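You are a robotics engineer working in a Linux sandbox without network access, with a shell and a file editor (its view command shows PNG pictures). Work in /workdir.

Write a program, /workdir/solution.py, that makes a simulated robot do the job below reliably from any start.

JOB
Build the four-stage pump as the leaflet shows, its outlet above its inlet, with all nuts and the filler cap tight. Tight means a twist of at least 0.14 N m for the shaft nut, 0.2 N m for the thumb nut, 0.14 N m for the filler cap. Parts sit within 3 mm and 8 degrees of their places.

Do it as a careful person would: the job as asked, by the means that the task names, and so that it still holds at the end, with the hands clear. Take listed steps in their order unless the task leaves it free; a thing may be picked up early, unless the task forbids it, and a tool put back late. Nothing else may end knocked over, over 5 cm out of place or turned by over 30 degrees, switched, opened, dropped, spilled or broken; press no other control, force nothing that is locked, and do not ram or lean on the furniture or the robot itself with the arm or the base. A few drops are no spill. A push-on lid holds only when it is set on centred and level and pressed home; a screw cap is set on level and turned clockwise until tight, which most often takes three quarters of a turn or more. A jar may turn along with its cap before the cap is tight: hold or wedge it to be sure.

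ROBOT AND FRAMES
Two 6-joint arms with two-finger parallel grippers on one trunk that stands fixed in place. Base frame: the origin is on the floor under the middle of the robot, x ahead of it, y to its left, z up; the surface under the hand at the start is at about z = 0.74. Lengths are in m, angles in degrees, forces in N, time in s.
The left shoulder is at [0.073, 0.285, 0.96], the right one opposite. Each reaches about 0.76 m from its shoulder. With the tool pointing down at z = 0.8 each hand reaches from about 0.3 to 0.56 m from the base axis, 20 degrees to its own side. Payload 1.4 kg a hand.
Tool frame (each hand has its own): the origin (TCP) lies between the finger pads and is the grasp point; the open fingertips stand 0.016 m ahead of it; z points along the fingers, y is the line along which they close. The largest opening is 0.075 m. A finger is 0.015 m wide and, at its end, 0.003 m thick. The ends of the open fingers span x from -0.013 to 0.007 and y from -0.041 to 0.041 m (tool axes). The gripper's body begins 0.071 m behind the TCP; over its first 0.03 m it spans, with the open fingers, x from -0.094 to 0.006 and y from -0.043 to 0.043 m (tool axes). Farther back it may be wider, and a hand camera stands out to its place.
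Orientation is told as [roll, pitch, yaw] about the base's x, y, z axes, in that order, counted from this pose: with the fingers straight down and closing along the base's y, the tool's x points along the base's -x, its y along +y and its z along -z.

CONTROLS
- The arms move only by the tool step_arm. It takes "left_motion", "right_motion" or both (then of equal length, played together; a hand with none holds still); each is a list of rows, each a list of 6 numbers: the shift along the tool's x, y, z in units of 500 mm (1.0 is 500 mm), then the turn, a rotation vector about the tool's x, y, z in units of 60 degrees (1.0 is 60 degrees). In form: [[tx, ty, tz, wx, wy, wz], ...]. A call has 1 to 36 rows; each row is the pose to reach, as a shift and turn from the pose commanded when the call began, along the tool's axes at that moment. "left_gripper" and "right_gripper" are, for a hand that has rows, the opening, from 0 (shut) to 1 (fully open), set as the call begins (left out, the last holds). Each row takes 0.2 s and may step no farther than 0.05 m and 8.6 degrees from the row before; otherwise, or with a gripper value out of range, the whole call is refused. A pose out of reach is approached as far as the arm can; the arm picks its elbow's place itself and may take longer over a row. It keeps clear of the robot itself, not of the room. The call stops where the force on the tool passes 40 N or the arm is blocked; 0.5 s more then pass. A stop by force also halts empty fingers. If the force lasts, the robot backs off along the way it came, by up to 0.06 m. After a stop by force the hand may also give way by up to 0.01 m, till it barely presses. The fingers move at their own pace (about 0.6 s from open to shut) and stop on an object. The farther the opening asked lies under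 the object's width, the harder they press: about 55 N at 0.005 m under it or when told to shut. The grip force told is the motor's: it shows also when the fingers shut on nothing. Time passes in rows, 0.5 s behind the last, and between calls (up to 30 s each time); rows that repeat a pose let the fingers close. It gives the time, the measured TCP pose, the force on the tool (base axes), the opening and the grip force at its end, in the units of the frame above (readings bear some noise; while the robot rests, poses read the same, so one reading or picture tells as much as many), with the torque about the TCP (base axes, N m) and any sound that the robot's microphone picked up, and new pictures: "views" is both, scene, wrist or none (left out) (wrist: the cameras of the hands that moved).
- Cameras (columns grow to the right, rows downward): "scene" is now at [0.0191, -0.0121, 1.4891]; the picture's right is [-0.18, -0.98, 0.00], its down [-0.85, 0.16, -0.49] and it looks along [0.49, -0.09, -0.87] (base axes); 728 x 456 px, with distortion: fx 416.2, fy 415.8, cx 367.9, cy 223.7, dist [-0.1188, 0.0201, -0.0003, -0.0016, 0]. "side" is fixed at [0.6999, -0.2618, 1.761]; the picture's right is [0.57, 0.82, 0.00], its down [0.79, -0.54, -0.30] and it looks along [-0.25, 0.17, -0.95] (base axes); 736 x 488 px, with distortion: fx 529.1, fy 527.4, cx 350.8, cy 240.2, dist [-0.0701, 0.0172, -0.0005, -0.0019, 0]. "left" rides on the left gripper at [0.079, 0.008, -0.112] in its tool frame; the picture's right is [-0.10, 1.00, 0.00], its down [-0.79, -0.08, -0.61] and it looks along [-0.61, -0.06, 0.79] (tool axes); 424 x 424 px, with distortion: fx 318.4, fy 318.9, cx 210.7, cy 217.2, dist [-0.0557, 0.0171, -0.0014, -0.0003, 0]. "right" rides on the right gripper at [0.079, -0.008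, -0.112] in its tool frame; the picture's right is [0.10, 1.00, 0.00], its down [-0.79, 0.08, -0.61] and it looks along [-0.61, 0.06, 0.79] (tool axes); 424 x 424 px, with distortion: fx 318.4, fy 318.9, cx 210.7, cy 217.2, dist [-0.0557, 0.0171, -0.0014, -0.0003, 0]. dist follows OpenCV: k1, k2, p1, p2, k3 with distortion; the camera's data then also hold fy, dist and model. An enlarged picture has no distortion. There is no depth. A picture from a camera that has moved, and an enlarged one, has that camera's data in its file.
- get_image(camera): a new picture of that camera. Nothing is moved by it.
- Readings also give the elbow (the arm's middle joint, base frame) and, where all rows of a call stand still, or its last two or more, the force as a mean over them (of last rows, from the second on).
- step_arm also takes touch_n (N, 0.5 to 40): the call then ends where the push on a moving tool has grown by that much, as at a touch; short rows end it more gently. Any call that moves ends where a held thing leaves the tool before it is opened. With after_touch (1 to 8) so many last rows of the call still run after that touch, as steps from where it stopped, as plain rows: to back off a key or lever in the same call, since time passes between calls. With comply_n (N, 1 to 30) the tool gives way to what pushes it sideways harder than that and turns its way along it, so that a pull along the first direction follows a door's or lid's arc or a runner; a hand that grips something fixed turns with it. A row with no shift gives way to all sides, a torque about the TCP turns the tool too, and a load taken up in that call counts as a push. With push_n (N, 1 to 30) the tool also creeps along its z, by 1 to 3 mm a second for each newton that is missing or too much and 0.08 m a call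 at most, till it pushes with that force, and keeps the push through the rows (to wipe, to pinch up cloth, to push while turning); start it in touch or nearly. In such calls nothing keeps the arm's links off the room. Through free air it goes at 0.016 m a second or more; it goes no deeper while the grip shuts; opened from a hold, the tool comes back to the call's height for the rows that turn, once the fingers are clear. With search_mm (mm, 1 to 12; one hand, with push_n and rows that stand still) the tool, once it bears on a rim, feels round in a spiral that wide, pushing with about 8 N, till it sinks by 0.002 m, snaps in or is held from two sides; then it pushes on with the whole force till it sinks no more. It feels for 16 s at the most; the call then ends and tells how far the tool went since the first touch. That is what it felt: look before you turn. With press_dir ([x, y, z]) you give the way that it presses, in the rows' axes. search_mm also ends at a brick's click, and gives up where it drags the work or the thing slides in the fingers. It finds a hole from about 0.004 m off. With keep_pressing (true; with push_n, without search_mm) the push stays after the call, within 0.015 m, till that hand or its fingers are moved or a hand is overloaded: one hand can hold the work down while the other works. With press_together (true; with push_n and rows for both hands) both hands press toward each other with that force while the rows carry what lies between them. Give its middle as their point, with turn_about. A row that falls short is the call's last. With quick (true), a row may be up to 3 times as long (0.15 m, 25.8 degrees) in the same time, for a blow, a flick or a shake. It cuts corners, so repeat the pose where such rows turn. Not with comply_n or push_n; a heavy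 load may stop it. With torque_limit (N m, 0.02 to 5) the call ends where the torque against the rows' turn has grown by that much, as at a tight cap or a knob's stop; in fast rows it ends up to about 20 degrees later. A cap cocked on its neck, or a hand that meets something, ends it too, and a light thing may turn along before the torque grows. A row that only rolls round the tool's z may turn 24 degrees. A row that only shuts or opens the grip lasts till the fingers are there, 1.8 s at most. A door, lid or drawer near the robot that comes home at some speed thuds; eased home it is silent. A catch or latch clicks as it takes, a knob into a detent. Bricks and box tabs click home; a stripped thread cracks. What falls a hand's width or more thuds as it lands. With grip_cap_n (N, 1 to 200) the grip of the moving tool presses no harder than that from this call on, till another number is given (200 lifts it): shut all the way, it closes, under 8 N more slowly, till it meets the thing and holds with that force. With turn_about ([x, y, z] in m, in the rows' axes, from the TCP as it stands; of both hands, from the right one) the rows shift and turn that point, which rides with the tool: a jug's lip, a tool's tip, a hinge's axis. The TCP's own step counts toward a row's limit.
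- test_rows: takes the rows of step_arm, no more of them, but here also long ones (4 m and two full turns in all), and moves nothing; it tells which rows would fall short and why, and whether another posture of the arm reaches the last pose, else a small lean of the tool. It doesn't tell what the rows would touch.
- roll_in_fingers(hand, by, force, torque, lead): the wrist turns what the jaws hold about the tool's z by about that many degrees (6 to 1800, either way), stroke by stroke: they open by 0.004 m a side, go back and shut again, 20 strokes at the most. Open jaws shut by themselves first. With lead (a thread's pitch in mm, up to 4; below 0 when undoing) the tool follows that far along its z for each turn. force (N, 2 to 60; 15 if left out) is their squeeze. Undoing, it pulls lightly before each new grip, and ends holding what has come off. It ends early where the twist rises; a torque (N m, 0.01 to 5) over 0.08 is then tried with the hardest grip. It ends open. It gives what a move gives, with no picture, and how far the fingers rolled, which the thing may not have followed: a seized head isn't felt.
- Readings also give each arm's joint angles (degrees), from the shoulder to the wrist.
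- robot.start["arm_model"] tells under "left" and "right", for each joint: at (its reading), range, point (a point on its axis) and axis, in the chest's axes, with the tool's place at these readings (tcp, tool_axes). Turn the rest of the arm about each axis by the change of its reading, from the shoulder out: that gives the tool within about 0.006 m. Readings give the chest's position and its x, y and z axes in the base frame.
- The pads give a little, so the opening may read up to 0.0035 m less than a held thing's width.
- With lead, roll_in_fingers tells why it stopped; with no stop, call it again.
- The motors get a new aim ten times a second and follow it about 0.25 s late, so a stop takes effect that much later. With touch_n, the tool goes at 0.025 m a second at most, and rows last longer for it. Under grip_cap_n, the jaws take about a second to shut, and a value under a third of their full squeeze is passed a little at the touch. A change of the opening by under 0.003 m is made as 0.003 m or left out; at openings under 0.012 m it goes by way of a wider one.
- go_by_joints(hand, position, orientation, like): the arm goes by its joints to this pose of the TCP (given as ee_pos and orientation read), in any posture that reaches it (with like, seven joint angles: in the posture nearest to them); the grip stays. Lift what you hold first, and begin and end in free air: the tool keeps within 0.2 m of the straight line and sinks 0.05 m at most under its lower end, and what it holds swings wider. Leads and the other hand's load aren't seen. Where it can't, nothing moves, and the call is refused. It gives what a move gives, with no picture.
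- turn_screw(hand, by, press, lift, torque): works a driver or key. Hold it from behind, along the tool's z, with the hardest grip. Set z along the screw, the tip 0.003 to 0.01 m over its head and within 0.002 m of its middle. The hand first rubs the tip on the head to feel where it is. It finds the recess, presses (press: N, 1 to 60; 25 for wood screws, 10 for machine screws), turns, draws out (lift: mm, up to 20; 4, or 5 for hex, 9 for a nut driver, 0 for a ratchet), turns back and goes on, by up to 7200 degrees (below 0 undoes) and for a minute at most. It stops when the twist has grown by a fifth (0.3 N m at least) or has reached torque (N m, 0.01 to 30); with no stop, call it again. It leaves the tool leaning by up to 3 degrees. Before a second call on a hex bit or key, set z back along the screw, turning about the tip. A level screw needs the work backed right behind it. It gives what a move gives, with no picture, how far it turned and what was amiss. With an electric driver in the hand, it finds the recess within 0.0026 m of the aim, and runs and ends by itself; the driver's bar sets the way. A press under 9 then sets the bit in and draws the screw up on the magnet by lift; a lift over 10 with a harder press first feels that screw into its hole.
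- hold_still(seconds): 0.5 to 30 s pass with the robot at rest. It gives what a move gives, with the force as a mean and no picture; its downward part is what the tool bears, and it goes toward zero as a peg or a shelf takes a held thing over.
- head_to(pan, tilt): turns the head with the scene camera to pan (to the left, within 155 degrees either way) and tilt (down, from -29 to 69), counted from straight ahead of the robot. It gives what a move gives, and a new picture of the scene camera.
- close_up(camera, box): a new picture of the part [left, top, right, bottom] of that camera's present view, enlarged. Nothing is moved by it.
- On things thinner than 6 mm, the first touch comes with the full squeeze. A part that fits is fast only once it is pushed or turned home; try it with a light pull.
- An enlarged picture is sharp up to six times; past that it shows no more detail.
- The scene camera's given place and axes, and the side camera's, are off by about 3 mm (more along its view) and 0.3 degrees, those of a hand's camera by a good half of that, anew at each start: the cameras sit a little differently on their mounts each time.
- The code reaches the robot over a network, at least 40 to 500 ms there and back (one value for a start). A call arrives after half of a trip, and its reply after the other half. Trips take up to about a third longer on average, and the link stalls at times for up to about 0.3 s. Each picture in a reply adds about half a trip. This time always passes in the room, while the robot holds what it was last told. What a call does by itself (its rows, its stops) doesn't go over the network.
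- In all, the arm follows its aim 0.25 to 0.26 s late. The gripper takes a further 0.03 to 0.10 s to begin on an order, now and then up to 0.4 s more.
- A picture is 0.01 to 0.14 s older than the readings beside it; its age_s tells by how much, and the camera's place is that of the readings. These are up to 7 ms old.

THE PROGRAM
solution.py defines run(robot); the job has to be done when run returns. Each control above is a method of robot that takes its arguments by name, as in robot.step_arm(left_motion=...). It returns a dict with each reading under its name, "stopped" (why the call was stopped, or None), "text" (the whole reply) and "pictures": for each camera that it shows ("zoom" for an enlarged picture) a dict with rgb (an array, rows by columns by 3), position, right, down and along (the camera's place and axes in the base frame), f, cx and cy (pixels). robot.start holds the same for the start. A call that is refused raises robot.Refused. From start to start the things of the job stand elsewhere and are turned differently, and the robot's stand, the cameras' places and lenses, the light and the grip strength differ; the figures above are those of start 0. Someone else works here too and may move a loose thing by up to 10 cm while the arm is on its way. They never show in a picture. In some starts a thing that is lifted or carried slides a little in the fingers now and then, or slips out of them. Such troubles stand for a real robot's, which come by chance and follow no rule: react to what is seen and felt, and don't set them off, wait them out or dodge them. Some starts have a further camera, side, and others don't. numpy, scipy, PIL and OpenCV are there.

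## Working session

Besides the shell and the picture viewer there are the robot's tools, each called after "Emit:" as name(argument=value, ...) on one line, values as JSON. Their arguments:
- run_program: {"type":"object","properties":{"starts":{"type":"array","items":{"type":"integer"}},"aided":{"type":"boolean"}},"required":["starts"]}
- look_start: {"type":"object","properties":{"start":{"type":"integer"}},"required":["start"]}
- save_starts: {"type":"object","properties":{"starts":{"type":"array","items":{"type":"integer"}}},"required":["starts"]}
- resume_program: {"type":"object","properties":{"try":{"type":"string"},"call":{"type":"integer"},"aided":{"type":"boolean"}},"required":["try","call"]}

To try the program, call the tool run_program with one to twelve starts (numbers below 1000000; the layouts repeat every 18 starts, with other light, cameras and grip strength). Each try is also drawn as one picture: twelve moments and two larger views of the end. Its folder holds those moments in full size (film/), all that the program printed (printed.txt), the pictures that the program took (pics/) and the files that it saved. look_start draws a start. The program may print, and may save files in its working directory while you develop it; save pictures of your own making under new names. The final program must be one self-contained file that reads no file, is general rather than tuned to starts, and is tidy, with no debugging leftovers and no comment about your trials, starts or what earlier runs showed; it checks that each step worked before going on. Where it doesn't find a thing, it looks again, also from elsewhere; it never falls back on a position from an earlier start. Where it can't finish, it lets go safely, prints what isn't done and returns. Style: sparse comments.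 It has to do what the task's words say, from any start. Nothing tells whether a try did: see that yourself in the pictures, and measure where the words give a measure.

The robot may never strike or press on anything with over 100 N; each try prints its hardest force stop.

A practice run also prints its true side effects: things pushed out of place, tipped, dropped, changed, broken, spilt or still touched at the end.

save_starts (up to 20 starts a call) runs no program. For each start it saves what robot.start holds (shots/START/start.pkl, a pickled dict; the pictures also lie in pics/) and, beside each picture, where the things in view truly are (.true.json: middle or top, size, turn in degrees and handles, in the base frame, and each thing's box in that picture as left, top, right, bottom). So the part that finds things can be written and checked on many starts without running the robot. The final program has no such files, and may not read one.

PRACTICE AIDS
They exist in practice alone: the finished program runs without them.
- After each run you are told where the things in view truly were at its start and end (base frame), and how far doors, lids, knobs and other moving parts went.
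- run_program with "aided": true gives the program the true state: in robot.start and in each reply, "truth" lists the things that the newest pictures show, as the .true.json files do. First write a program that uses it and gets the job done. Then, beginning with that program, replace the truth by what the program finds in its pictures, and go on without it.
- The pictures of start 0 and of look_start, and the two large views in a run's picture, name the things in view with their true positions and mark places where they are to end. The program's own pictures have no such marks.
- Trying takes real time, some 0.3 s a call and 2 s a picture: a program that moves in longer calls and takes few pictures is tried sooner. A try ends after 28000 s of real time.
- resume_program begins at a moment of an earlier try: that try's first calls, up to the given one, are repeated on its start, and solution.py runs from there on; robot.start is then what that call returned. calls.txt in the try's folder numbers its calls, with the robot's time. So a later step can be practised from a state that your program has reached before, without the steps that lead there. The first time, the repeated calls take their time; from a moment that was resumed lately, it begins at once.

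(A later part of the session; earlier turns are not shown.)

Emit:
run_program(starts=[307,233,326,330,332,333,336,339], aided=false)

```text
start 307: the program ran to its end; ended at 2542 s after 1725 calls; force stops 0; side effects: none; picture: runs/045_start307/film.png
truly, at the start (base frame, m): shaft seal middle [0.391, -0.181, 0.749], turned -85.0 degrees; impeller middle [0.568, -0.205, 0.746], turned -156.0 degrees; shaft sleeve middle [0.396, -0.233, 0.75], turned -85.0 degrees; diffuser middle [0.39, 0.383, 0.754], turned -40.0 degrees; impeller middle [0.604, -0.007, 0.746], turned 23.0 degrees; shaft sleeve middle [0.4, -0.286, 0.75], turned -85.0 degrees; diffuser middle [0.481, 0.247, 0.754], turned -103.0 degrees; impeller middle [0.358, -0.024, 0.746], turned 153.0 degrees; shaft sleeve middle [0.404, -0.339, 0.75], turned -85.0 degrees; diffuser middle [0.601, 0.207, 0.754], turned 73.0 degrees; impeller middle [0.622, -0.303, 0.746], turned 113.0 degrees; diffuser middle [0.541, 0.411, 0.754], turned -68.0 degrees; outlet head middle [0.356, 0.223, 0.76], turned -126.0 degrees; rod collar middle [0.336, -0.185, 0.748], turned -85.0 degrees; rod collar middle [0.341, -0.238, 0.748], turned -85.0 degrees; shaft nut middle [0.409, -0.392, 0.751], turned -85.0 degrees
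truly, at the end (base frame, m): shaft seal middle [0.49, 0.0, 0.791], turned -106.0 degrees; impeller middle [0.49, 0.0, 0.851], turned -156.0 degrees; shaft sleeve middle [0.49, -0.001, 0.839], turned -95.0 degrees; diffuser middle [0.49, 0.0, 0.854], turned -57.0 degrees; impeller middle [0.49, 0.0, 0.875], turned -37.0 degrees; shaft sleeve middle [0.49, 0.0, 0.815], turned -93.0 degrees; diffuser middle [0.489, 0.0, 0.806], turned -90.0 degrees; impeller middle [0.49, 0.0, 0.803], turned -152.0 degrees; shaft sleeve middle [0.49, 0.0, 0.863], turned -77.0 degrees; diffuser middle [0.489, 0.0, 0.83], turned 79.0 degrees; impeller middle [0.49, 0.0, 0.827], turned 86.0 degrees; diffuser middle [0.49, 0.0, 0.878], turned -145.0 degrees; outlet head middle [0.482, 0.0, 0.908], turned -92.0 degrees; rod collar middle [0.492, 0.05, 0.916], turned -36.0 degrees; rod collar middle [0.489, -0.05, 0.916], turned -103.0 degrees; shaft nut middle [0.49, 0.0, 0.888], turned -102.0 degrees
11 left z 142.5 base 0.06 -0:-14/-0 2:11/-2 4:20/-1 7:16/2 9:26/2 12:34/2 15:26/-0 19:16/0 22:18/3 25:12/6
17 right z 180.6 base 0.03 0:-2/2 3:0/2 6:14/2 8:20/2 10:46/2 12:38/3 16:48/2 19:56/2 22:36/2 26:34/4
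16 left z 180.0 base 0.03 0:-1/0 1:37/0 4:29/1 7:24/1 10:16/1 14:8/1 17:8/1 20:20/1 22:32/1 24:40/1
18 left z 180.4 base 0.04 1:3/-0 2:29/0 6:22/0 9:10/0 12:18/-0 14:27/0 16:33/1 19:43/1 22:53/1 24:48/0
889 the head is not where it was
calls 1725 clock 2542 real 3309 cpu 160

start 233: the program ran to its end; ended at 2747 s after 1718 calls; force stops 0; side effects: none; picture: runs/045_start233/film.png
truly, at the start (base frame, m): shaft seal middle [0.493, -0.044, 0.749], turned -97.0 degrees; impeller middle [0.686, 0.242, 0.746], turned 64.0 degrees; shaft sleeve middle [0.487, -0.096, 0.75], turned -97.0 degrees; diffuser middle [0.568, 0.287, 0.754], turned -155.0 degrees; impeller middle [0.623, -0.256, 0.746], turned -103.0 degrees; shaft sleeve middle [0.481, -0.149, 0.75], turned -97.0 degrees; diffuser middle [0.457, 0.368, 0.754], turned 43.0 degrees; impeller middle [0.611, -0.135, 0.746], turned 1.0 degrees; shaft sleeve middle [0.475, -0.202, 0.75], turned -97.0 degrees; diffuser middle [0.585, 0.414, 0.754], turned -35.0 degrees; impeller middle [0.757, -0.169, 0.746], turned 155.0 degrees; diffuser middle [0.653, -0.042, 0.754], turned -178.0 degrees; outlet head middle [0.416, 0.101, 0.76], turned -31.0 degrees; rod collar middle [0.439, -0.037, 0.748], turned -97.0 degrees; rod collar middle [0.433, -0.09, 0.748], turned -97.0 degrees; shaft nut middle [0.468, -0.254, 0.751], turned -97.0 degrees
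truly, at the end (base frame, m): shaft seal middle [0.59, 0.1, 0.791], turned -69.0 degrees; impeller middle [0.59, 0.1, 0.851], turned 86.0 degrees; shaft sleeve middle [0.59, 0.1, 0.815], turned -62.0 degrees; diffuser middle [0.589, 0.1, 0.83], turned -155.0 degrees; impeller middle [0.59, 0.1, 0.803], turned -32.0 degrees; shaft sleeve middle [0.59, 0.1, 0.839], turned -64.0 degrees; diffuser middle [0.59, 0.1, 0.806], turned 32.0 degrees; impeller middle [0.59, 0.1, 0.827], turned 87.0 degrees; shaft sleeve middle [0.59, 0.1, 0.863], turned -66.0 degrees; diffuser middle [0.59, 0.099, 0.854], turned -46.0 degrees; impeller middle [0.59, 0.1, 0.875], turned 143.0 degrees; diffuser middle [0.59, 0.1, 0.878], turned -128.0 degrees; outlet head middle [0.581, 0.1, 0.908], turned -92.0 degrees; rod collar middle [0.591, 0.15, 0.916], turned -61.0 degrees; rod collar middle [0.588, 0.05, 0.916], turned -66.0 degrees; shaft nut middle [0.59, 0.1, 0.888], turned -127.0 degrees
11 left z 142.7 base 0.05 0:-8/-1 1:26/-1 4:26/-2 7:24/-2 11:4/1 13:14/4 17:10/4 20:7/5 23:10/9 26:6/13
17 left z 181.3 base 0.03 -0:1/-0 1:29/3 3:37/3 6:53/3 9:44/6 12:32/6 15:28/9 19:32/12 22:20/15 26:12/15
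16 left z 180.3 base 0.02 0:-3/-0 2:18/3 5:15/6 8:19/6 11:23/9 13:34/9 15:35/11 18:38/11 21:32/14 24:35/17
18 left z 181.6 base 0.06 1:15/-0 1:51/-0 3:59/3 6:51/3 10:42/3 13:45/3 17:26/3 20:20/3 24:7/3 26:31/4

calls 1718 clock 2746 real 3295 cpu 112

start 326: the program ran to its end; ended at 2746 s after 1548 calls; force stops 0; side effects: none; picture: runs/045_start326/film.png
truly, at the start (base frame, m): shaft seal middle [0.392, -0.102, 0.749], turned -97.0 degrees; impeller middle [0.528, -0.309, 0.746], turned 138.0 degrees; shaft sleeve middle [0.386, -0.154, 0.75], turned -97.0 degrees; diffuser middle [0.607, 0.069, 0.754], turned 36.0 degrees; impeller middle [0.58, -0.104, 0.746], turned -177.0 degrees; shaft sleeve middle [0.38, -0.207, 0.75], turned -97.0 degrees; diffuser middle [0.521, 0.368, 0.754], turned -73.0 degrees; impeller middle [0.326, 0.048, 0.746], turned -7.0 degrees; shaft sleeve middle [0.373, -0.26, 0.75], turned -97.0 degrees; diffuser middle [0.749, 0.331, 0.754], turned -72.0 degrees; impeller middle [0.523, -0.233, 0.746], turned 87.0 degrees; diffuser middle [0.592, 0.19, 0.754], turned 82.0 degrees; outlet head middle [0.376, 0.231, 0.76], turned 143.0 degrees; rod collar middle [0.338, -0.095, 0.748], turned -97.0 degrees; rod collar middle [0.331, -0.148, 0.748], turned -97.0 degrees; shaft nut middle [0.367, -0.312, 0.751], turned -97.0 degrees
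truly, at the end (base frame, m): shaft seal middle [0.49, 0.05, 0.791], turned -54.0 degrees; impeller middle [0.49, 0.05, 0.875], turned 143.0 degrees; shaft sleeve middle [0.49, 0.05, 0.815], turned -46.0 degrees; diffuser middle [0.49, 0.05, 0.854], turned 80.0 degrees; impeller middle [0.49, 0.05, 0.827], turned 146.0 degrees; shaft sleeve middle [0.49, 0.05, 0.863], turned -103.0 degrees; diffuser middle [0.49, 0.05, 0.806], turned -84.0 degrees; impeller middle [0.49, 0.05, 0.803], turned -33.0 degrees; shaft sleeve middle [0.49, 0.05, 0.839], turned -93.0 degrees; diffuser middle [0.491, 0.05, 0.878], turned -75.0 degrees; impeller middle [0.49, 0.05, 0.851], turned 85.0 degrees; diffuser middle [0.49, 0.051, 0.83], turned 96.0 degrees; outlet head middle [0.482, 0.05, 0.908], turned -92.0 degrees; rod collar middle [0.492, 0.1, 0.916], turned -58.0 degrees; rod collar middle [0.489, 0.0, 0.916], turned -50.0 degrees; shaft nut middle [0.49, 0.05, 0.888], turned -131.0 degrees
11 left z 142.1 base 0.04 -0:-7/5 2:13/6 5:14/12 8:9/15 10:16/16 13:25/16 16:28/17 19:35/19 22:28/18 25:24/18
17 right z 181.3 base 0.05 0:-1/-0 1:34/-0 4:44/-0 7:46/-0 10:22/-0 13:12/-0 17:12/0 20:16/0 22:32/0 25:46/0
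16 left z 180.7 base 0.04 -0:-6/0 2:19/1 5:18/1 9:6/1 11:20/1 13:39/1 15:46/2 18:51/2 21:45/2 24:37/2
18 left z 181.6 base 0.03 1:15/1 3:2/1 5:24/1 7:40/1 9:56/2 11:68/2 15:58/1 18:53/1 22:41/2 26:30/1

calls 1548 clock 2746 real 3119 cpu 95

start 330: the program ran to its end; ended at 3417 s after 2089 calls; force stops 0; side effects: none; picture: runs/045_start330/film.png
truly, at the start (base frame, m): shaft seal middle [0.435, -0.132, 0.749], turned -94.0 degrees; impeller middle [0.609, -0.064, 0.746], turned -83.0 degrees; shaft sleeve middle [0.431, -0.185, 0.75], turned -94.0 degrees; diffuser middle [0.51, 0.296, 0.754], turned -83.0 degrees; impeller middle [0.543, -0.275, 0.746], turned -43.0 degrees; shaft sleeve middle [0.427, -0.238, 0.75], turned -94.0 degrees; diffuser middle [0.361, 0.143, 0.754], turned 180.0 degrees; impeller middle [0.613, 0.022, 0.746], turned 146.0 degrees; shaft sleeve middle [0.423, -0.291, 0.75], turned -94.0 degrees; diffuser middle [0.46, 0.211, 0.754], turned -164.0 degrees; impeller middle [0.565, 0.18, 0.746], turned -17.0 degrees; diffuser middle [0.639, 0.326, 0.754], turned -36.0 degrees; outlet head middle [0.364, 0.354, 0.76], turned -153.0 degrees; rod collar middle [0.381, -0.128, 0.748], turned -94.0 degrees; rod collar middle [0.377, -0.181, 0.748], turned -94.0 degrees; shaft nut middle [0.419, -0.344, 0.751], turned -94.0 degrees
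truly, at the end (base frame, m): shaft seal middle [0.49, 0.05, 0.791], turned -46.0 degrees; impeller middle [0.49, 0.05, 0.851], turned -94.0 degrees; shaft sleeve middle [0.49, 0.05, 0.815], turned -47.0 degrees; diffuser middle [0.49, 0.05, 0.83], turned -90.0 degrees; impeller middle [0.49, 0.05, 0.803], turned -31.0 degrees; shaft sleeve middle [0.49, 0.05, 0.863], turned -91.0 degrees; diffuser middle [0.491, 0.05, 0.854], turned 148.0 degrees; impeller middle [0.49, 0.05, 0.875], turned -157.0 degrees; shaft sleeve middle [0.49, 0.05, 0.839], turned -83.0 degrees; diffuser middle [0.49, 0.05, 0.806], turned -149.0 degrees; impeller middle [0.49, 0.05, 0.827], turned 27.0 degrees; diffuser middle [0.491, 0.05, 0.878], turned -88.0 degrees; outlet head middle [0.482, 0.05, 0.908], turned -92.0 degrees; rod collar middle [0.492, 0.1, 0.916], turned -54.0 degrees; rod collar middle [0.489, 0.0, 0.916], turned -44.0 degrees; shaft nut middle [0.49, 0.05, 0.888], turned -124.0 degrees
11 left z 142.2 base 0.04 0:-7/2 2:24/2 4:29/2 7:37/2 9:40/3 12:40/4 15:35/4 18:32/5 22:28/5 25:22/5
17 left z 180.0 base 0.06 0:-1/-0 1:30/0 3:37/0 7:30/0 11:19/0 14:17/0 16:33/0 19:34/0 21:46/2 24:51/1
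16 left z 180.5 base 0.03 1:-7/1 1:44/1 3:51/1 7:47/1 10:42/1 13:36/2 17:31/2 20:20/2 23:20/2 26:31/2
18 left z 180.6 base 0.07 0:-4/-0 2:12/-0 5:16/-0 7:32/0 9:48/0 11:62/0 13:75/0 17:64/0 21:56/0 24:46/0
92 the impeller is not where it was | 765 the fingers do not get round the diffuser | 1218 the diffuser does not go onto its post
calls 2089 clock 3417 real 3939 cpu 98

start 332: the program ran to its end; ended at 2815 s after 1780 calls; force stops 0; side effects: none; picture: runs/045_start332/film.png
truly, at the start (base frame, m): shaft seal middle [0.527, -0.122, 0.749], turned -93.0 degrees; impeller middle [0.685, -0.139, 0.746], turned 148.0 degrees; shaft sleeve middle [0.523, -0.175, 0.75], turned -93.0 degrees; diffuser middle [0.659, 0.218, 0.754], turned -31.0 degrees; impeller middle [0.618, -0.243, 0.746], turned -174.0 degrees; shaft sleeve middle [0.52, -0.228, 0.75], turned -93.0 degrees; diffuser middle [0.429, 0.116, 0.754], turned -5.0 degrees; impeller middle [0.481, -0.027, 0.746], turned 123.0 degrees; shaft sleeve middle [0.517, -0.281, 0.75], turned -93.0 degrees; diffuser middle [0.573, 0.336, 0.754], turned -47.0 degrees; impeller middle [0.737, -0.278, 0.746], turned -41.0 degrees; diffuser middle [0.712, 0.402, 0.754], turned -122.0 degrees; outlet head middle [0.459, 0.295, 0.76], turned -73.0 degrees; rod collar middle [0.472, -0.119, 0.748], turned -93.0 degrees; rod collar middle [0.469, -0.172, 0.748], turned -93.0 degrees; shaft nut middle [0.514, -0.334, 0.751], turned -93.0 degrees
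truly, at the end (base frame, m): shaft seal middle [0.59, 0.05, 0.791], turned -56.0 degrees; impeller middle [0.59, 0.05, 0.875], turned -157.0 degrees; shaft sleeve middle [0.59, 0.049, 0.815], turned -63.0 degrees; diffuser middle [0.59, 0.05, 0.854], turned -38.0 degrees; impeller middle [0.59, 0.05, 0.827], turned -93.0 degrees; shaft sleeve middle [0.59, 0.05, 0.863], turned -87.0 degrees; diffuser middle [0.59, 0.05, 0.806], turned 18.0 degrees; impeller middle [0.59, 0.05, 0.803], turned 147.0 degrees; shaft sleeve middle [0.59, 0.05, 0.839], turned -83.0 degrees; diffuser middle [0.59, 0.05, 0.83], turned -54.0 degrees; impeller middle [0.59, 0.05, 0.851], turned -35.0 degrees; diffuser middle [0.59, 0.05, 0.878], turned -133.0 degrees; outlet head middle [0.582, 0.05, 0.908], turned -92.0 degrees; rod collar middle [0.592, 0.1, 0.916], turned -59.0 degrees; rod collar middle [0.589, 0.0, 0.916], turned -100.0 degrees; shaft nut middle [0.59, 0.05, 0.888], turned -140.0 degrees
11 left z 142.3 base 0.04 0:4/2 2:18/2 5:17/2 8:18/2 11:15/1 14:12/1 16:28/3 19:33/3 22:31/2 25:32/2
17 right z 182.2 base 0.08 0:7/3 1:28/3 3:47/3 6:33/3 10:30/3 13:30/3 16:22/6 19:16/6 23:7/6 26:4/6
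16 left z 181.1 base 0.05 0:-5/0 1:24/0 4:39/3 6:38/3 10:63/6 13:31/6 16:37/6 19:22/9 23:17/9 26:11/12
18 left z 181.0 base 0.06 1:3/3 3:10/3 5:17/6 7:39/9 9:56/9 12:59/12 15:54/12 19:45/12 22:32/12 25:24/12

calls 1780 clock 2815 real 3302 cpu 94

start 333: the program ran to its end; ended at 1608 s after 984 calls; force stops 0; side effects: none; picture: runs/045_start333/film.png
truly, at the start (base frame, m): shaft seal middle [0.481, -0.108, 0.749], turned -82.0 degrees; impeller middle [0.629, -0.137, 0.746], turned -109.0 degrees; shaft sleeve middle [0.489, -0.16, 0.75], turned -82.0 degrees; diffuser middle [0.494, 0.224, 0.754], turned -47.0 degrees; impeller middle [0.425, 0.001, 0.746], turned 96.0 degrees; shaft sleeve middle [0.496, -0.212, 0.75], turned -82.0 degrees; diffuser middle [0.656, 0.222, 0.754], turned -166.0 degrees; impeller middle [0.656, 0.049, 0.746], turned 123.0 degrees; shaft sleeve middle [0.504, -0.265, 0.75], turned -82.0 degrees; diffuser middle [0.387, 0.09, 0.754], turned 119.0 degrees; impeller middle [0.663, -0.252, 0.746], turned -63.0 degrees; diffuser middle [0.761, 0.316, 0.754], turned 72.0 degrees; outlet head middle [0.491, 0.356, 0.76], turned 63.0 degrees; rod collar middle [0.427, -0.115, 0.748], turned -82.0 degrees; rod collar middle [0.434, -0.168, 0.748], turned -82.0 degrees; shaft nut middle [0.512, -0.317, 0.751], turned -82.0 degrees
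truly, at the end (base frame, m): shaft seal middle [0.54, 0.05, 0.791], turned -37.0 degrees; impeller middle [0.54, 0.05, 0.827], turned -35.0 degrees; shaft sleeve middle [0.54, 0.05, 0.815], turned -46.0 degrees; diffuser middle [0.54, 0.05, 0.806], turned -37.0 degrees; impeller middle [0.54, 0.05, 0.803], turned 90.0 degrees; shaft sleeve middle [0.54, 0.05, 0.839], turned -85.0 degrees; diffuser middle [0.54, 0.049, 0.854], turned -156.0 degrees; impeller middle [0.54, 0.05, 0.875], turned 76.0 degrees; shaft sleeve middle [0.54, 0.05, 0.863], turned -90.0 degrees; diffuser middle [0.54, 0.05, 0.83], turned 154.0 degrees; impeller middle [0.54, 0.05, 0.851], turned 20.0 degrees; diffuser middle [0.76, 0.321, 0.754], turned 74.0 degrees; outlet head middle [0.491, 0.356, 0.76], turned 63.0 degrees; rod collar middle [0.427, -0.115, 0.748], turned -82.0 degrees; rod collar middle [0.434, -0.168, 0.748], turned -82.0 degrees; shaft nut middle [0.54, 0.05, 0.888], turned -123.0 degrees
11 left z 142.3 base 0.03 0:3/1 2:13/1 5:21/1 7:30/3 10:36/2 13:38/3 16:34/3 19:30/4 22:38/4 25:29/4
Traceback (most recent call last):
  File "solution.py", line 2118, in run
    try: main(Proxy(robot))
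         ~~~~^^^^^^^^^^^^^^
  File "solution.py", line 2182, in main
    checkpoint(job.done, job); job.install(place); job.done += 1
                               ~~~~~~~~~~~^^^^^^^
  File "solution.py", line 2038, in install
    raise Trouble(reason)
<run_path>.Trouble: the fingers do not get round the diffuser

102 the impeller is not where it was | 512 the impeller is not where it was | 823 the fingers do not get round the diffuser | 846 the fingers do not get round the diffuser | 869 the fingers do not get round the diffuser | 892 the fingers do not get round the diffuser | 915 the fingers do not get round the diffuser | 938 the fingers do not get round the diffuser | 961 the fingers do not get round the diffuser | 984 the fingers do not get round the diffuser
calls 984 clock 1608 real 1313 cpu 76

start 336: the program ran to its end; ended at 2271 s after 1428 calls; force stops 0; side effects: none; picture: runs/045_start336/film.png
truly, at the start (base frame, m): shaft seal middle [0.38, -0.075, 0.749], turned -85.0 degrees; impeller middle [0.537, -0.095, 0.746], turned -54.0 degrees; shaft sleeve middle [0.385, -0.128, 0.75], turned -85.0 degrees; diffuser middle [0.616, 0.085, 0.754], turned -124.0 degrees; impeller middle [0.543, -0.252, 0.746], turned 106.0 degrees; shaft sleeve middle [0.389, -0.181, 0.75], turned -85.0 degrees; diffuser middle [0.473, 0.464, 0.754], turned -170.0 degrees; impeller middle [0.694, -0.248, 0.746], turned -121.0 degrees; shaft sleeve middle [0.393, -0.234, 0.75], turned -85.0 degrees; diffuser middle [0.645, 0.362, 0.754], turned -178.0 degrees; impeller middle [0.328, 0.058, 0.746], turned -8.0 degrees; diffuser middle [0.299, 0.363, 0.754], turned -79.0 degrees; outlet head middle [0.416, 0.279, 0.76], turned 167.0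 degrees; rod collar middle [0.325, -0.08, 0.748], turned -85.0 degrees; rod collar middle [0.33, -0.133, 0.748], turned -85.0 degrees; shaft nut middle [0.397, -0.287, 0.751], turned -85.0 degrees
truly, at the end (base frame, m): shaft seal middle [0.49, 0.1, 0.791], turned -46.0 degrees; impeller middle [0.49, 0.1, 0.851], turned -34.0 degrees; shaft sleeve middle [0.49, 0.1, 0.815], turned -32.0 degrees; diffuser middle [0.49, 0.1, 0.878], turned -146.0 degrees; impeller middle [0.49, 0.1, 0.827], turned 87.0 degrees; shaft sleeve middle [0.49, 0.1, 0.839], turned -35.0 degrees; diffuser middle [0.49, 0.1, 0.806], turned 173.0 degrees; impeller middle [0.49, 0.1, 0.875], turned -157.0 degrees; shaft sleeve middle [0.49, 0.1, 0.863], turned -32.0 degrees; diffuser middle [0.49, 0.099, 0.83], turned 174.0 degrees; impeller middle [0.49, 0.1, 0.803], turned -31.0 degrees; diffuser middle [0.49, 0.099, 0.854], turned 174.0 degrees; outlet head middle [0.482, 0.101, 0.908], turned -92.0 degrees; rod collar middle [0.492, 0.15, 0.916], turned -42.0 degrees; rod collar middle [0.488, 0.05, 0.916], turned -36.0 degrees; shaft nut middle [0.49, 0.1, 0.888], turned -115.0 degrees
11 left z 142.1 base 0.02 0:-3/-0 1:23/0 4:27/1 7:30/1 10:42/1 13:31/2 16:29/2 19:24/2 23:19/2 26:15/2
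17 left z 180.2 base 0.05 0:-1/0 1:38/0 4:32/0 7:31/0 10:25/0 14:16/0 16:21/1 19:27/1 21:39/1 24:69/2
16 left z 181.4 base 0.03 1:-13/0 2:24/0 4:32/1 6:54/1 9:57/2 12:59/2 15:50/2 18:40/3 22:39/3 25:31/3
18 left z 180.5 base 0.02 1:1/-0 1:42/-0 3:53/0 5:67/0 9:53/0 12:53/-0 15:43/0 19:36/0 22:29/-0 26:28/-0

calls 1428 clock 2271 real 2737 cpu 80

start 339: the program ran to its end; ended at 2459 s after 1573 calls; force stops 0; side effects: none; picture: runs/045_start339/film.png
truly, at the start (base frame, m): shaft seal middle [0.397, -0.11, 0.749], turned -98.0 degrees; impeller middle [0.619, -0.091, 0.746], turned -81.0 degrees; shaft sleeve middle [0.39, -0.163, 0.75], turned -98.0 degrees; diffuser middle [0.638, 0.387, 0.754], turned -55.0 degrees; impeller middle [0.536, 0.203, 0.746], turned -88.0 degrees; shaft sleeve middle [0.382, -0.215, 0.75], turned -98.0 degrees; diffuser middle [0.347, 0.113, 0.754], turned -4.0 degrees; impeller middle [0.583, -0.298, 0.746], turned -113.0 degrees; shaft sleeve middle [0.375, -0.268, 0.75], turned -98.0 degrees; diffuser middle [0.572, 0.283, 0.754], turned 153.0 degrees; impeller middle [0.607, -0.211, 0.746], turned -12.0 degrees; diffuser middle [0.608, 0.006, 0.754], turned -16.0 degrees; outlet head middle [0.394, 0.245, 0.76], turned 144.0 degrees; rod collar middle [0.342, -0.103, 0.748], turned -98.0 degrees; rod collar middle [0.335, -0.156, 0.748], turned -98.0 degrees; shaft nut middle [0.368, -0.321, 0.751], turned -98.0 degrees
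truly, at the end (base frame, m): shaft seal middle [0.49, 0.05, 0.791], turned -49.0 degrees; impeller middle [0.49, 0.05, 0.851], turned -95.0 degrees; shaft sleeve middle [0.49, 0.05, 0.815], turned -47.0 degrees; diffuser middle [0.49, 0.049, 0.806], turned -66.0 degrees; impeller middle [0.49, 0.05, 0.803], turned -152.0 degrees; shaft sleeve middle [0.49, 0.05, 0.863], turned -98.0 degrees; diffuser middle [0.49, 0.049, 0.854], turned -31.0 degrees; impeller middle [0.49, 0.05, 0.875], turned -97.0 degrees; shaft sleeve middle [0.49, 0.05, 0.839], turned -98.0 degrees; diffuser middle [0.49, 0.049, 0.83], turned 166.0 degrees; impeller middle [0.49, 0.05, 0.827], turned -33.0 degrees; diffuser middle [0.49, 0.05, 0.878], turned -52.0 degrees; outlet head middle [0.482, 0.05, 0.908], turned -92.0 degrees; rod collar middle [0.492, 0.1, 0.916], turned -57.0 degrees; rod collar middle [0.489, 0.0, 0.916], turned -51.0 degrees; shaft nut middle [0.49, 0.05, 0.888], turned -131.0 degrees
11 left z 141.9 base 0.04 -0:-1/-3 2:16/-5 5:12/-7 8:20/-7 10:26/-6 12:42/-6 15:42/-6 18:36/-4 21:38/-3 24:36/-4
17 left z 180.0 base 0.04 0:3/0 2:22/0 5:18/1 7:27/1 10:39/1 12:68/1 14:61/1 17:53/1 20:48/2 24:48/2
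16 left z 180.7 base 0.04 1:7/-0 1:28/3 5:44/1 8:29/0 11:18/5 14:27/5 16:39/7 18:49/12 20:62/15 24:57/15
18 left z 180.6 base 0.04 1:-6/-0 1:48/0 2:64/0 5:53/0 9:54/0 12:45/1 16:45/0 19:29/1 23:18/0 25:34/0
784 the fingers do not get round the head
calls 1573 clock 2459 real 2966 cpu 85
```

```bash
cd /workdir; for s in 307 233 326 330 332 333 336 339; do echo == $s; grep 'wring shaft' runs/045_start$s/log.txt | cut -c1-120; done; echo; awk '$1>=690 && $1<=870' runs/045_start333/log.txt | grep -v identify | cut -c1-190
```

```text
== 307
 719  1009 wring shaft nut [0.08 0.17 0.28 0.29 0.49 0.26 0.13 0.15] [0.21 0.98 0.92]
 730  1024 wring shaft nut [0.26 0.12 0.11 0.3  0.33 0.45 0.21 0.12] [0.66 1.14 0.21]
== 233
 811  1263 wring shaft nut [0.19 0.19 0.18 0.22 0.28 0.27 0.24 0.15] [ 2.47 -0.48  0.66]
 822  1279 wring shaft nut [0.26 0.23 0.22 0.12 0.28 0.3  0.28 0.21] [ 1.75 -0.19 -0.22]
== 326
 676  1170 wring shaft nut [0.15 0.25 0.32 0.29 0.31 0.07 0.1  0.23] [-0.35 -1.11 -0.24]
 687  1188 wring shaft nut [0.19 0.15 0.23 0.26 0.31 0.29 0.15 0.18] [ 0.7  -2.58 -1.95]
== 330
 695  1102 wring shaft nut [0.26 0.44 0.34 0.23 0.18 0.28 0.55 0.35] [ 0.33 -1.24 -0.87]
 706  1118 wring shaft nut [0.11 0.36 0.45 0.35 0.41 0.2  0.23 0.36] [ 0.74 -1.7   0.73]
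== 332
 842  1295 wring shaft nut [0.06 0.09 0.28 0.26 0.32 0.28 0.27 0.13] [ 1.64 -2.44  2.21]
 853  1311 wring shaft nut [0.29 0.28 0.11 0.13 0.26 0.28 0.31 0.18] [ 0.99 -1.96  0.35]
== 333
 747  1241 wring shaft nut [0.31 0.32 0.22 0.27 0.2  0.18 0.3  0.37] [ 1.22 -0.57 -1.15]
 758  1258 wring shaft nut [0.18 0.29 0.34 0.34 0.27 0.19 0.15 0.34] [ 0.95 -0.79 -0.85]
== 336
 604   934 wring shaft nut [0.26 0.23 0.26 0.22 0.39 0.39 0.38 0.3 ] [0.65 0.19 0.19]
 615   949 wring shaft nut [0.28 0.41 0.36 0.32 0.27 0.28 0.36 0.46] [ 0.53  0.61 -0.24]
== 339
 665  1003 wring shaft nut [0.24 0.26 0.43 0.38 0.31 0.2  0.23 0.36] [ 1.43 -0.16 -1.41]
 676  1019 wring shaft nut [0.36 0.19 0.37 0.41 0.29 0.3  0.19 0.23] [ 0.6   1.33 -0.66]

 692  1134 stroke z 145.0 to -65 True [ 1.3   1.25 -1.2 ] 0.04
 695  1138 pump 0.66 [0.7  0.45 0.53] [0.02 0.19 0.1 ]
 696  1138 on post shaft nut 0.72 [ -0.33   0.32 144.29] [0.18 0.2  6.28]
 698  1145 stroke z 144.3 to -64 True [ 1.43  2.39 -1.11] 0.12
 702  1154 stroke z 144.0 to -64 True [ 1.22  1.3  -1.88] 0.07
 706  1163 stroke z 143.7 to -64 True [ 1.12  1.73 -0.75] 0.12
 710  1173 stroke z 143.5 to -64 True [ 0.81  1.53 -1.03] 0.03
 714  1185 stroke z 143.2 to -64 True [ 1.68  2.02 -1.22] 0.05
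 718  1198 stroke z 142.9 to -63 True [ 1.07  2.21 -4.36] 0.14
 722  1206    >> step_arm stopped in row 4 (left hand): the torque grew by the amount asked; the commanded pose is now the measured one stopped in row 4 (left hand): the torque grew by the a
 722  1206 stroke z 142.6 to 1 False [0.91 2.49 0.4 ] -0.03
 726  1212    >> step_arm stopped in row 5 (left hand): the torque grew by the amount asked; the commanded pose is now the measured one stopped in row 5 (left hand): the torque grew by the a
 726  1212 stroke z 142.6 to -0 False [0.78 1.48 1.18] -0.12
 727  1213 go left spare 1.8 7.0593621870187615
 730  1217 pump 0.63 [0.69 1.73 0.79] [-0.11  0.12  0.04]
 731  1217 on post shaft nut 0.61 [ -0.14   0.02 142.41] [-0.28  0.1   6.38]
 731  1217 strokes left 27.5 -0.8249632541822791 -48.82496325418228
 731  1217 go left spare 2.0 14.48389461716016
 733  1220 pump 0.56 [0.22 1.58 0.65] [-0.21  0.02 -0.07]
 735  1223 pump 0.61 [-0.57  0.17  0.79] [-0.07 -0.02  0.03]
 737  1225 pump 0.62 [-0.16  0.22  0.85] [0.05 0.06 0.06]
 747  1241 wring shaft nut [0.31 0.32 0.22 0.27 0.2  0.18 0.3  0.37] [ 1.22 -0.57 -1.15]
 758  1258 wring shaft nut [0.18 0.29 0.34 0.34 0.27 0.19 0.15 0.34] [ 0.95 -0.79 -0.85]
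 759  1259 go left spare 2.0 1.407053722968468
 761  1264 pump 0.60 [-0.27  0.29  1.31] [-0.02  0.02  0.09]
 768  1275 pump 0.62 [0.19 0.64 0.78] [0.03 0.01 0.11]
 769  1275 on post shaft nut 0.74 [  0.1    0.39 142.34] [ 0.14  0.13 -2.73]
 804  1314 CHECKPOINT 12 804
 804  1314 go left spare 2.0 13.300399697354207
 807  1318 go left spare 2.0 20.364624457359316
 809  1324 sight diffuser 0.73 [-0.61 -0.56  1.62] [ 0.08  0.23 -0.01]
 809  1324 plan diffuser left {'cost': 5.666, 'lean': 57.5, 'pick': 0.175, 'place': 0.175, 'lowest': 0.125}
 810  1325 go left spare 2.0 9.882635838320622
 812  1328 sight diffuser 0.77 [-0.29  0.93  0.05] [ 0.08  0.46 -0.03]
 823  1348 TROUBLE the fingers do not get round the diffuser
 823  1348 CHECKPOINT t12.0 823
 824  1349 go left spare 1.9 8.603008865347276
 830  1354 go left spare 2.0 13.883152054548264
 832  1363 sight diffuser 0.76 [-0.07 -0.21  0.4 ] [ 0.06  0.36 -0.03]
 832  1363 plan diffuser left {'cost': 7.17, 'lean': 57.5, 'pick': 15.175, 'place': 0.175, 'lowest': 0.125}
 833  1364 go left spare 1.8 9.512593047618866
 835  1367 sight diffuser 0.74 [-0.07  1.15 -0.23] [ 0.06  0.54 -0.05]
 846  1385 TROUBLE the fingers do not get round the diffuser
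 846  1385 CHECKPOINT t12.1 846
 847  1386 go left spare 2.0 6.839149101605782
 853  1392 go left spare 5.0 30.007162140607836
 855  1400 sight diffuser 0.77 [-0.05 -2.86 -0.1 ] [ 0.1   0.25 -0.12]
 855  1400 plan diffuser left {'cost': 7.726, 'lean': 57.5, 'pick': -14.825, 'place': 0.175, 'lowest': 0.125}
 856  1401 go left spare 2.0 9.88260324203051
 858  1404 sight diffuser 0.73 [0.05 0.73 0.02] [ 0.17  0.22 -0.12]
 869  1422 TROUBLE the fingers do not get round the diffuser
 869  1422 CHECKPOINT t12.2 869
 870  1423 go left spare 0.4 8.141968800654778
```

```bash
cd /workdir; awk '$1>=735 && $1<=800' runs/045_start330/log.txt | grep -v identify | cut -c1-170; echo; awk '$1>=760 && $1<=812' runs/045_start339/log.txt | grep -v identify | cut -c1-170
```

```text
 745  1156 CHECKPOINT 12 745
 745  1156 go left spare 2.0 16.2397291799692
 749  1160 go left spare 3.4 28.44474086165428
 751  1165 sight diffuser 0.71 [5.46 2.11 2.66] [ 0.24 -0.15  0.1 ]
 751  1165 plan diffuser left {'cost': 3.337, 'lean': 27.5, 'pick': -0.162, 'place': -55.162, 'lowest': 0.125}
 752  1166 go left spare 2.0 10.76737086378611
 754  1168 sight diffuser 0.78 [-0.34  1.34  0.14] [ 0.41 -0.02  0.07]
 765  1185 TROUBLE the fingers do not get round the diffuser
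 765  1185 CHECKPOINT t12.0 765
 766  1186 go left spare 1.1 8.469961053660283
 775  1191 go left spare 26.0 50.99741971492767
 777  1198 sight diffuser 0.78 [2.81 1.02 2.15] [0.26 0.2  0.06]
 777  1198 plan diffuser left {'cost': 3.709, 'lean': 55.0, 'pick': 4.838, 'place': -0.162, 'lowest': 0.125}
 778  1199 go left spare 2.0 9.966595499744782
 780  1201 sight diffuser 0.77 [-0.4   1.73 -0.16] [ 0.29  0.36 -0.01]
 792  1220 gripped diffuser width 56.5 [ 2.94 -1.03  0.59]
 793  1222 go left spare 2.0 11.419984012842178
 795  1226 held diffuser 0.81 [-0.69  0.15 -0.62] [-0.07 -0.38  0.1 ]
 796  1226 pump 0.61 [-0.03 -1.5  -0.16] [ 0.02 -0.06 -0.04]
 796  1226 tilt 0.0

 763  1135 go right spare 1.9 8.954937971165547
 765  1138 pump 0.47 [ 2.15 -0.68  0.14] [-0.08  0.16 -0.01]
 766  1138 on post diffuser 0.66 [  0.15  -0.75 125.45] [-0.05  0.29  0.27]
 766  1138 CHECKPOINT 13 766
 766  1138 go right spare 4.5 29.536124720206626
 768  1142 go left spare 26.3 51.26671350002289
 770  1147 sight head 0.83 [-0.02 -0.33  0.54] [  -0.22   -0.05 -125.35]
 770  1147 plan head left {'cost': 5.024, 'lean': 42.5, 'pick': -90.353, 'place': 35.284, 'lowest': 0.149}
 771  1149 go left spare 2.0 10.532344161501298
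 773  1151 sight head 0.74 [-0.23  0.59  0.71] [   0.08    0.25 -125.43]
 784  1166 TROUBLE the fingers do not get round the head
 784  1166 CHECKPOINT t13.0 784
 785  1167 go left spare 2.0 5.479958309760461
 789  1173 go left spare 25.0 49.99253010749817
 791  1178 sight head 0.84 [-0.11 -1.42 -0.44] [  -0.32    0.13 -125.37]
 791  1178 plan head left {'cost': 5.944, 'lean': 55.0, 'pick': -90.369, 'place': 35.284, 'lowest': 0.149}
 792  1180 go left spare 2.0 10.123986220887074
 794  1182 sight head 0.70 [-0.59  0.89  0.42] [  -0.      0.57 -125.58]
 806  1200 gripped head width 23.0 [ 2.26 -0.6  -1.33]
 807  1201 go left spare 2.0 1.849901199340821
 809  1209 held head 0.61 [ 1.25  0.27 -0.39] [ 0.42  0.01 -0.3 ]
 810  1209 pump 0.58 [ 3.98 -0.5   1.1 ] [-0.1   0.06 -0.01]
 810  1209 tilt 0.0
```

```bash
cd /workdir; ls; ls runs | tail -20; wc -l src/*.py; cat dev/tight.py; cat dev/fullb.py
```

```text
bak
dev
pics
runs
shots
solution.py
src
start0
tools
040_start309
040_start310
040_start311
040_start313
040_start314
040_start317
040_start319
040_start320
040_start322
042_start307
043_start307
044_start307
045_start233
045_start307
045_start326
045_start330
045_start332
045_start333
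045_start336
045_start339
   138 src/a_geometry.py
   259 src/b_vision.py
   206 src/c_models.py
   245 src/d_arm.py
   187 src/e_bench.py
   177 src/f_plan.py
   207 src/g_survey.py
   654 src/h_job.py
  2073 total
def attach(robot, n, xy):
    start = pickle.load(open('/workdir/shots/%d/start.pkl' % n, 'rb'))
    start['pictures'] = {h: robot.get_image(camera=h)['pictures'][h] for h in ('left', 'right')}
    start.update({k: v for k, v in robot.hold_still(seconds=0.5).items() if k != 'pictures'})
    robot.start = start
    job = Job(robot)
    for arm in job.arms: arm.jump(arm.home)
    job.head.turn(0, 56)
    bench = job.bench = Bench(np.array([*xy, TABLE]), EYE)
    bench.built = [Part(p.name, bench.at(p.y, p.seat), bench.R) for p in STEPS]
    job.planner = Planner(bench, job.arms); job.done = len(STEPS)
    Survey(bench, job.head)
    for arm in job.arms: job.calibrate(arm)
    checkpoint('attached', job)
    return job
def breakaway(job, k, span=33):
    bench, place = job.bench, STEPS[k]
    full = bench.built
    bench.built = [b for b, p in zip(full, STEPS) if p is not place]
    size = KINDS[place.name]
    arm, lean, first, last = job.planner.strokes(place, None, 150)
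    for other in job.arms:
        if other is not arm: job.park(other)
    mid = (first + last) / 2 + 15
    job.go(arm, arm.nearest(*grasp_pose(place.name, bench.at(place.y, place.seat + 0.02), mid, lean)), grip=size.opening)
    pump = job.see_pump(arm, min(place.seat, 0.17)); post = pump.t + pump.R @ [0, place.y, place.seat]
    pose = lambda h, dz=0: grasp_pose(place.name, post + dz * UP, h, lean)
    arm.straight(*pose(mid), speed=0.04); arm.settle(*pose(mid))
    pump, z = job.see_on_post(arm, place, [place.seat]); kk = KEPT[-1]; t_, R_ = kk['t'], kk['Rt']
    tz = lambda: RAW[-1][2][arm.hand + '_ft_torque'][2]
    hand = lambda: mid - bearing(-arm.pose()[1][:, 0])
    base = []
    for a in range(3, 19, 3):
        arm.follow(arm.angles(*pose(mid - a)), spin=10); base.append(tz())
    arm.straight(*pose(mid + 3)); arm.straight(*pose(mid), speed=0.03); arm.settle(*pose(mid))
    arm.grip(size.squeeze); out = []; total = 0; aim0 = arm.aim
    for a in range(0, span + 1, 3):
        if a: arm.send((arm.angles(*pose(mid - a)) - arm.angles(*pose(mid)) + aim0)[None].repeat(2, 0))
        T = tz()
        view = arm.look(Part(place.name, t_, R_).outline(0.006))
        fit = max((fit_model(view, part_edges(place.name), t_, about(2, d * DEG) @ R_, slack(1.2, [1, 1, 2])) for d in (0, -3)), key=by_score)
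        total += -wrap(bearing(fit.R[:, 0]) - bearing(R_[:, 0]), size.period); t_, R_ = fit.t, upright(fit.R) @ fit.R
        out.append('%.0f:%d/%.0f' % (hand(), round(100 * (T - np.mean(base))), total))
        if abs(T - np.mean(base)) > 0.8: break
    arm.grip(size.opening); arm.aim = arm.q
    print(k, arm.hand, 'z %.1f' % ((z or 0) * 1e3), 'base %.2f' % np.mean(base), ' '.join(out))
    arm.straight(*pose(mid, 0.02), speed=0.04)
    bench.built = full
def main(robot):
    job = Job(robot); job.prepare()
    for place in STEPS:
        checkpoint(job.done, job); job.install(place); job.done += 1
        if place.name == 'shaft nut': breakaway(job, 11, 27)
    job.withdraw(); checkpoint('end', job)
    for k in (17, 16, 18): breakaway(job, k, 27)
    job.withdraw()
```

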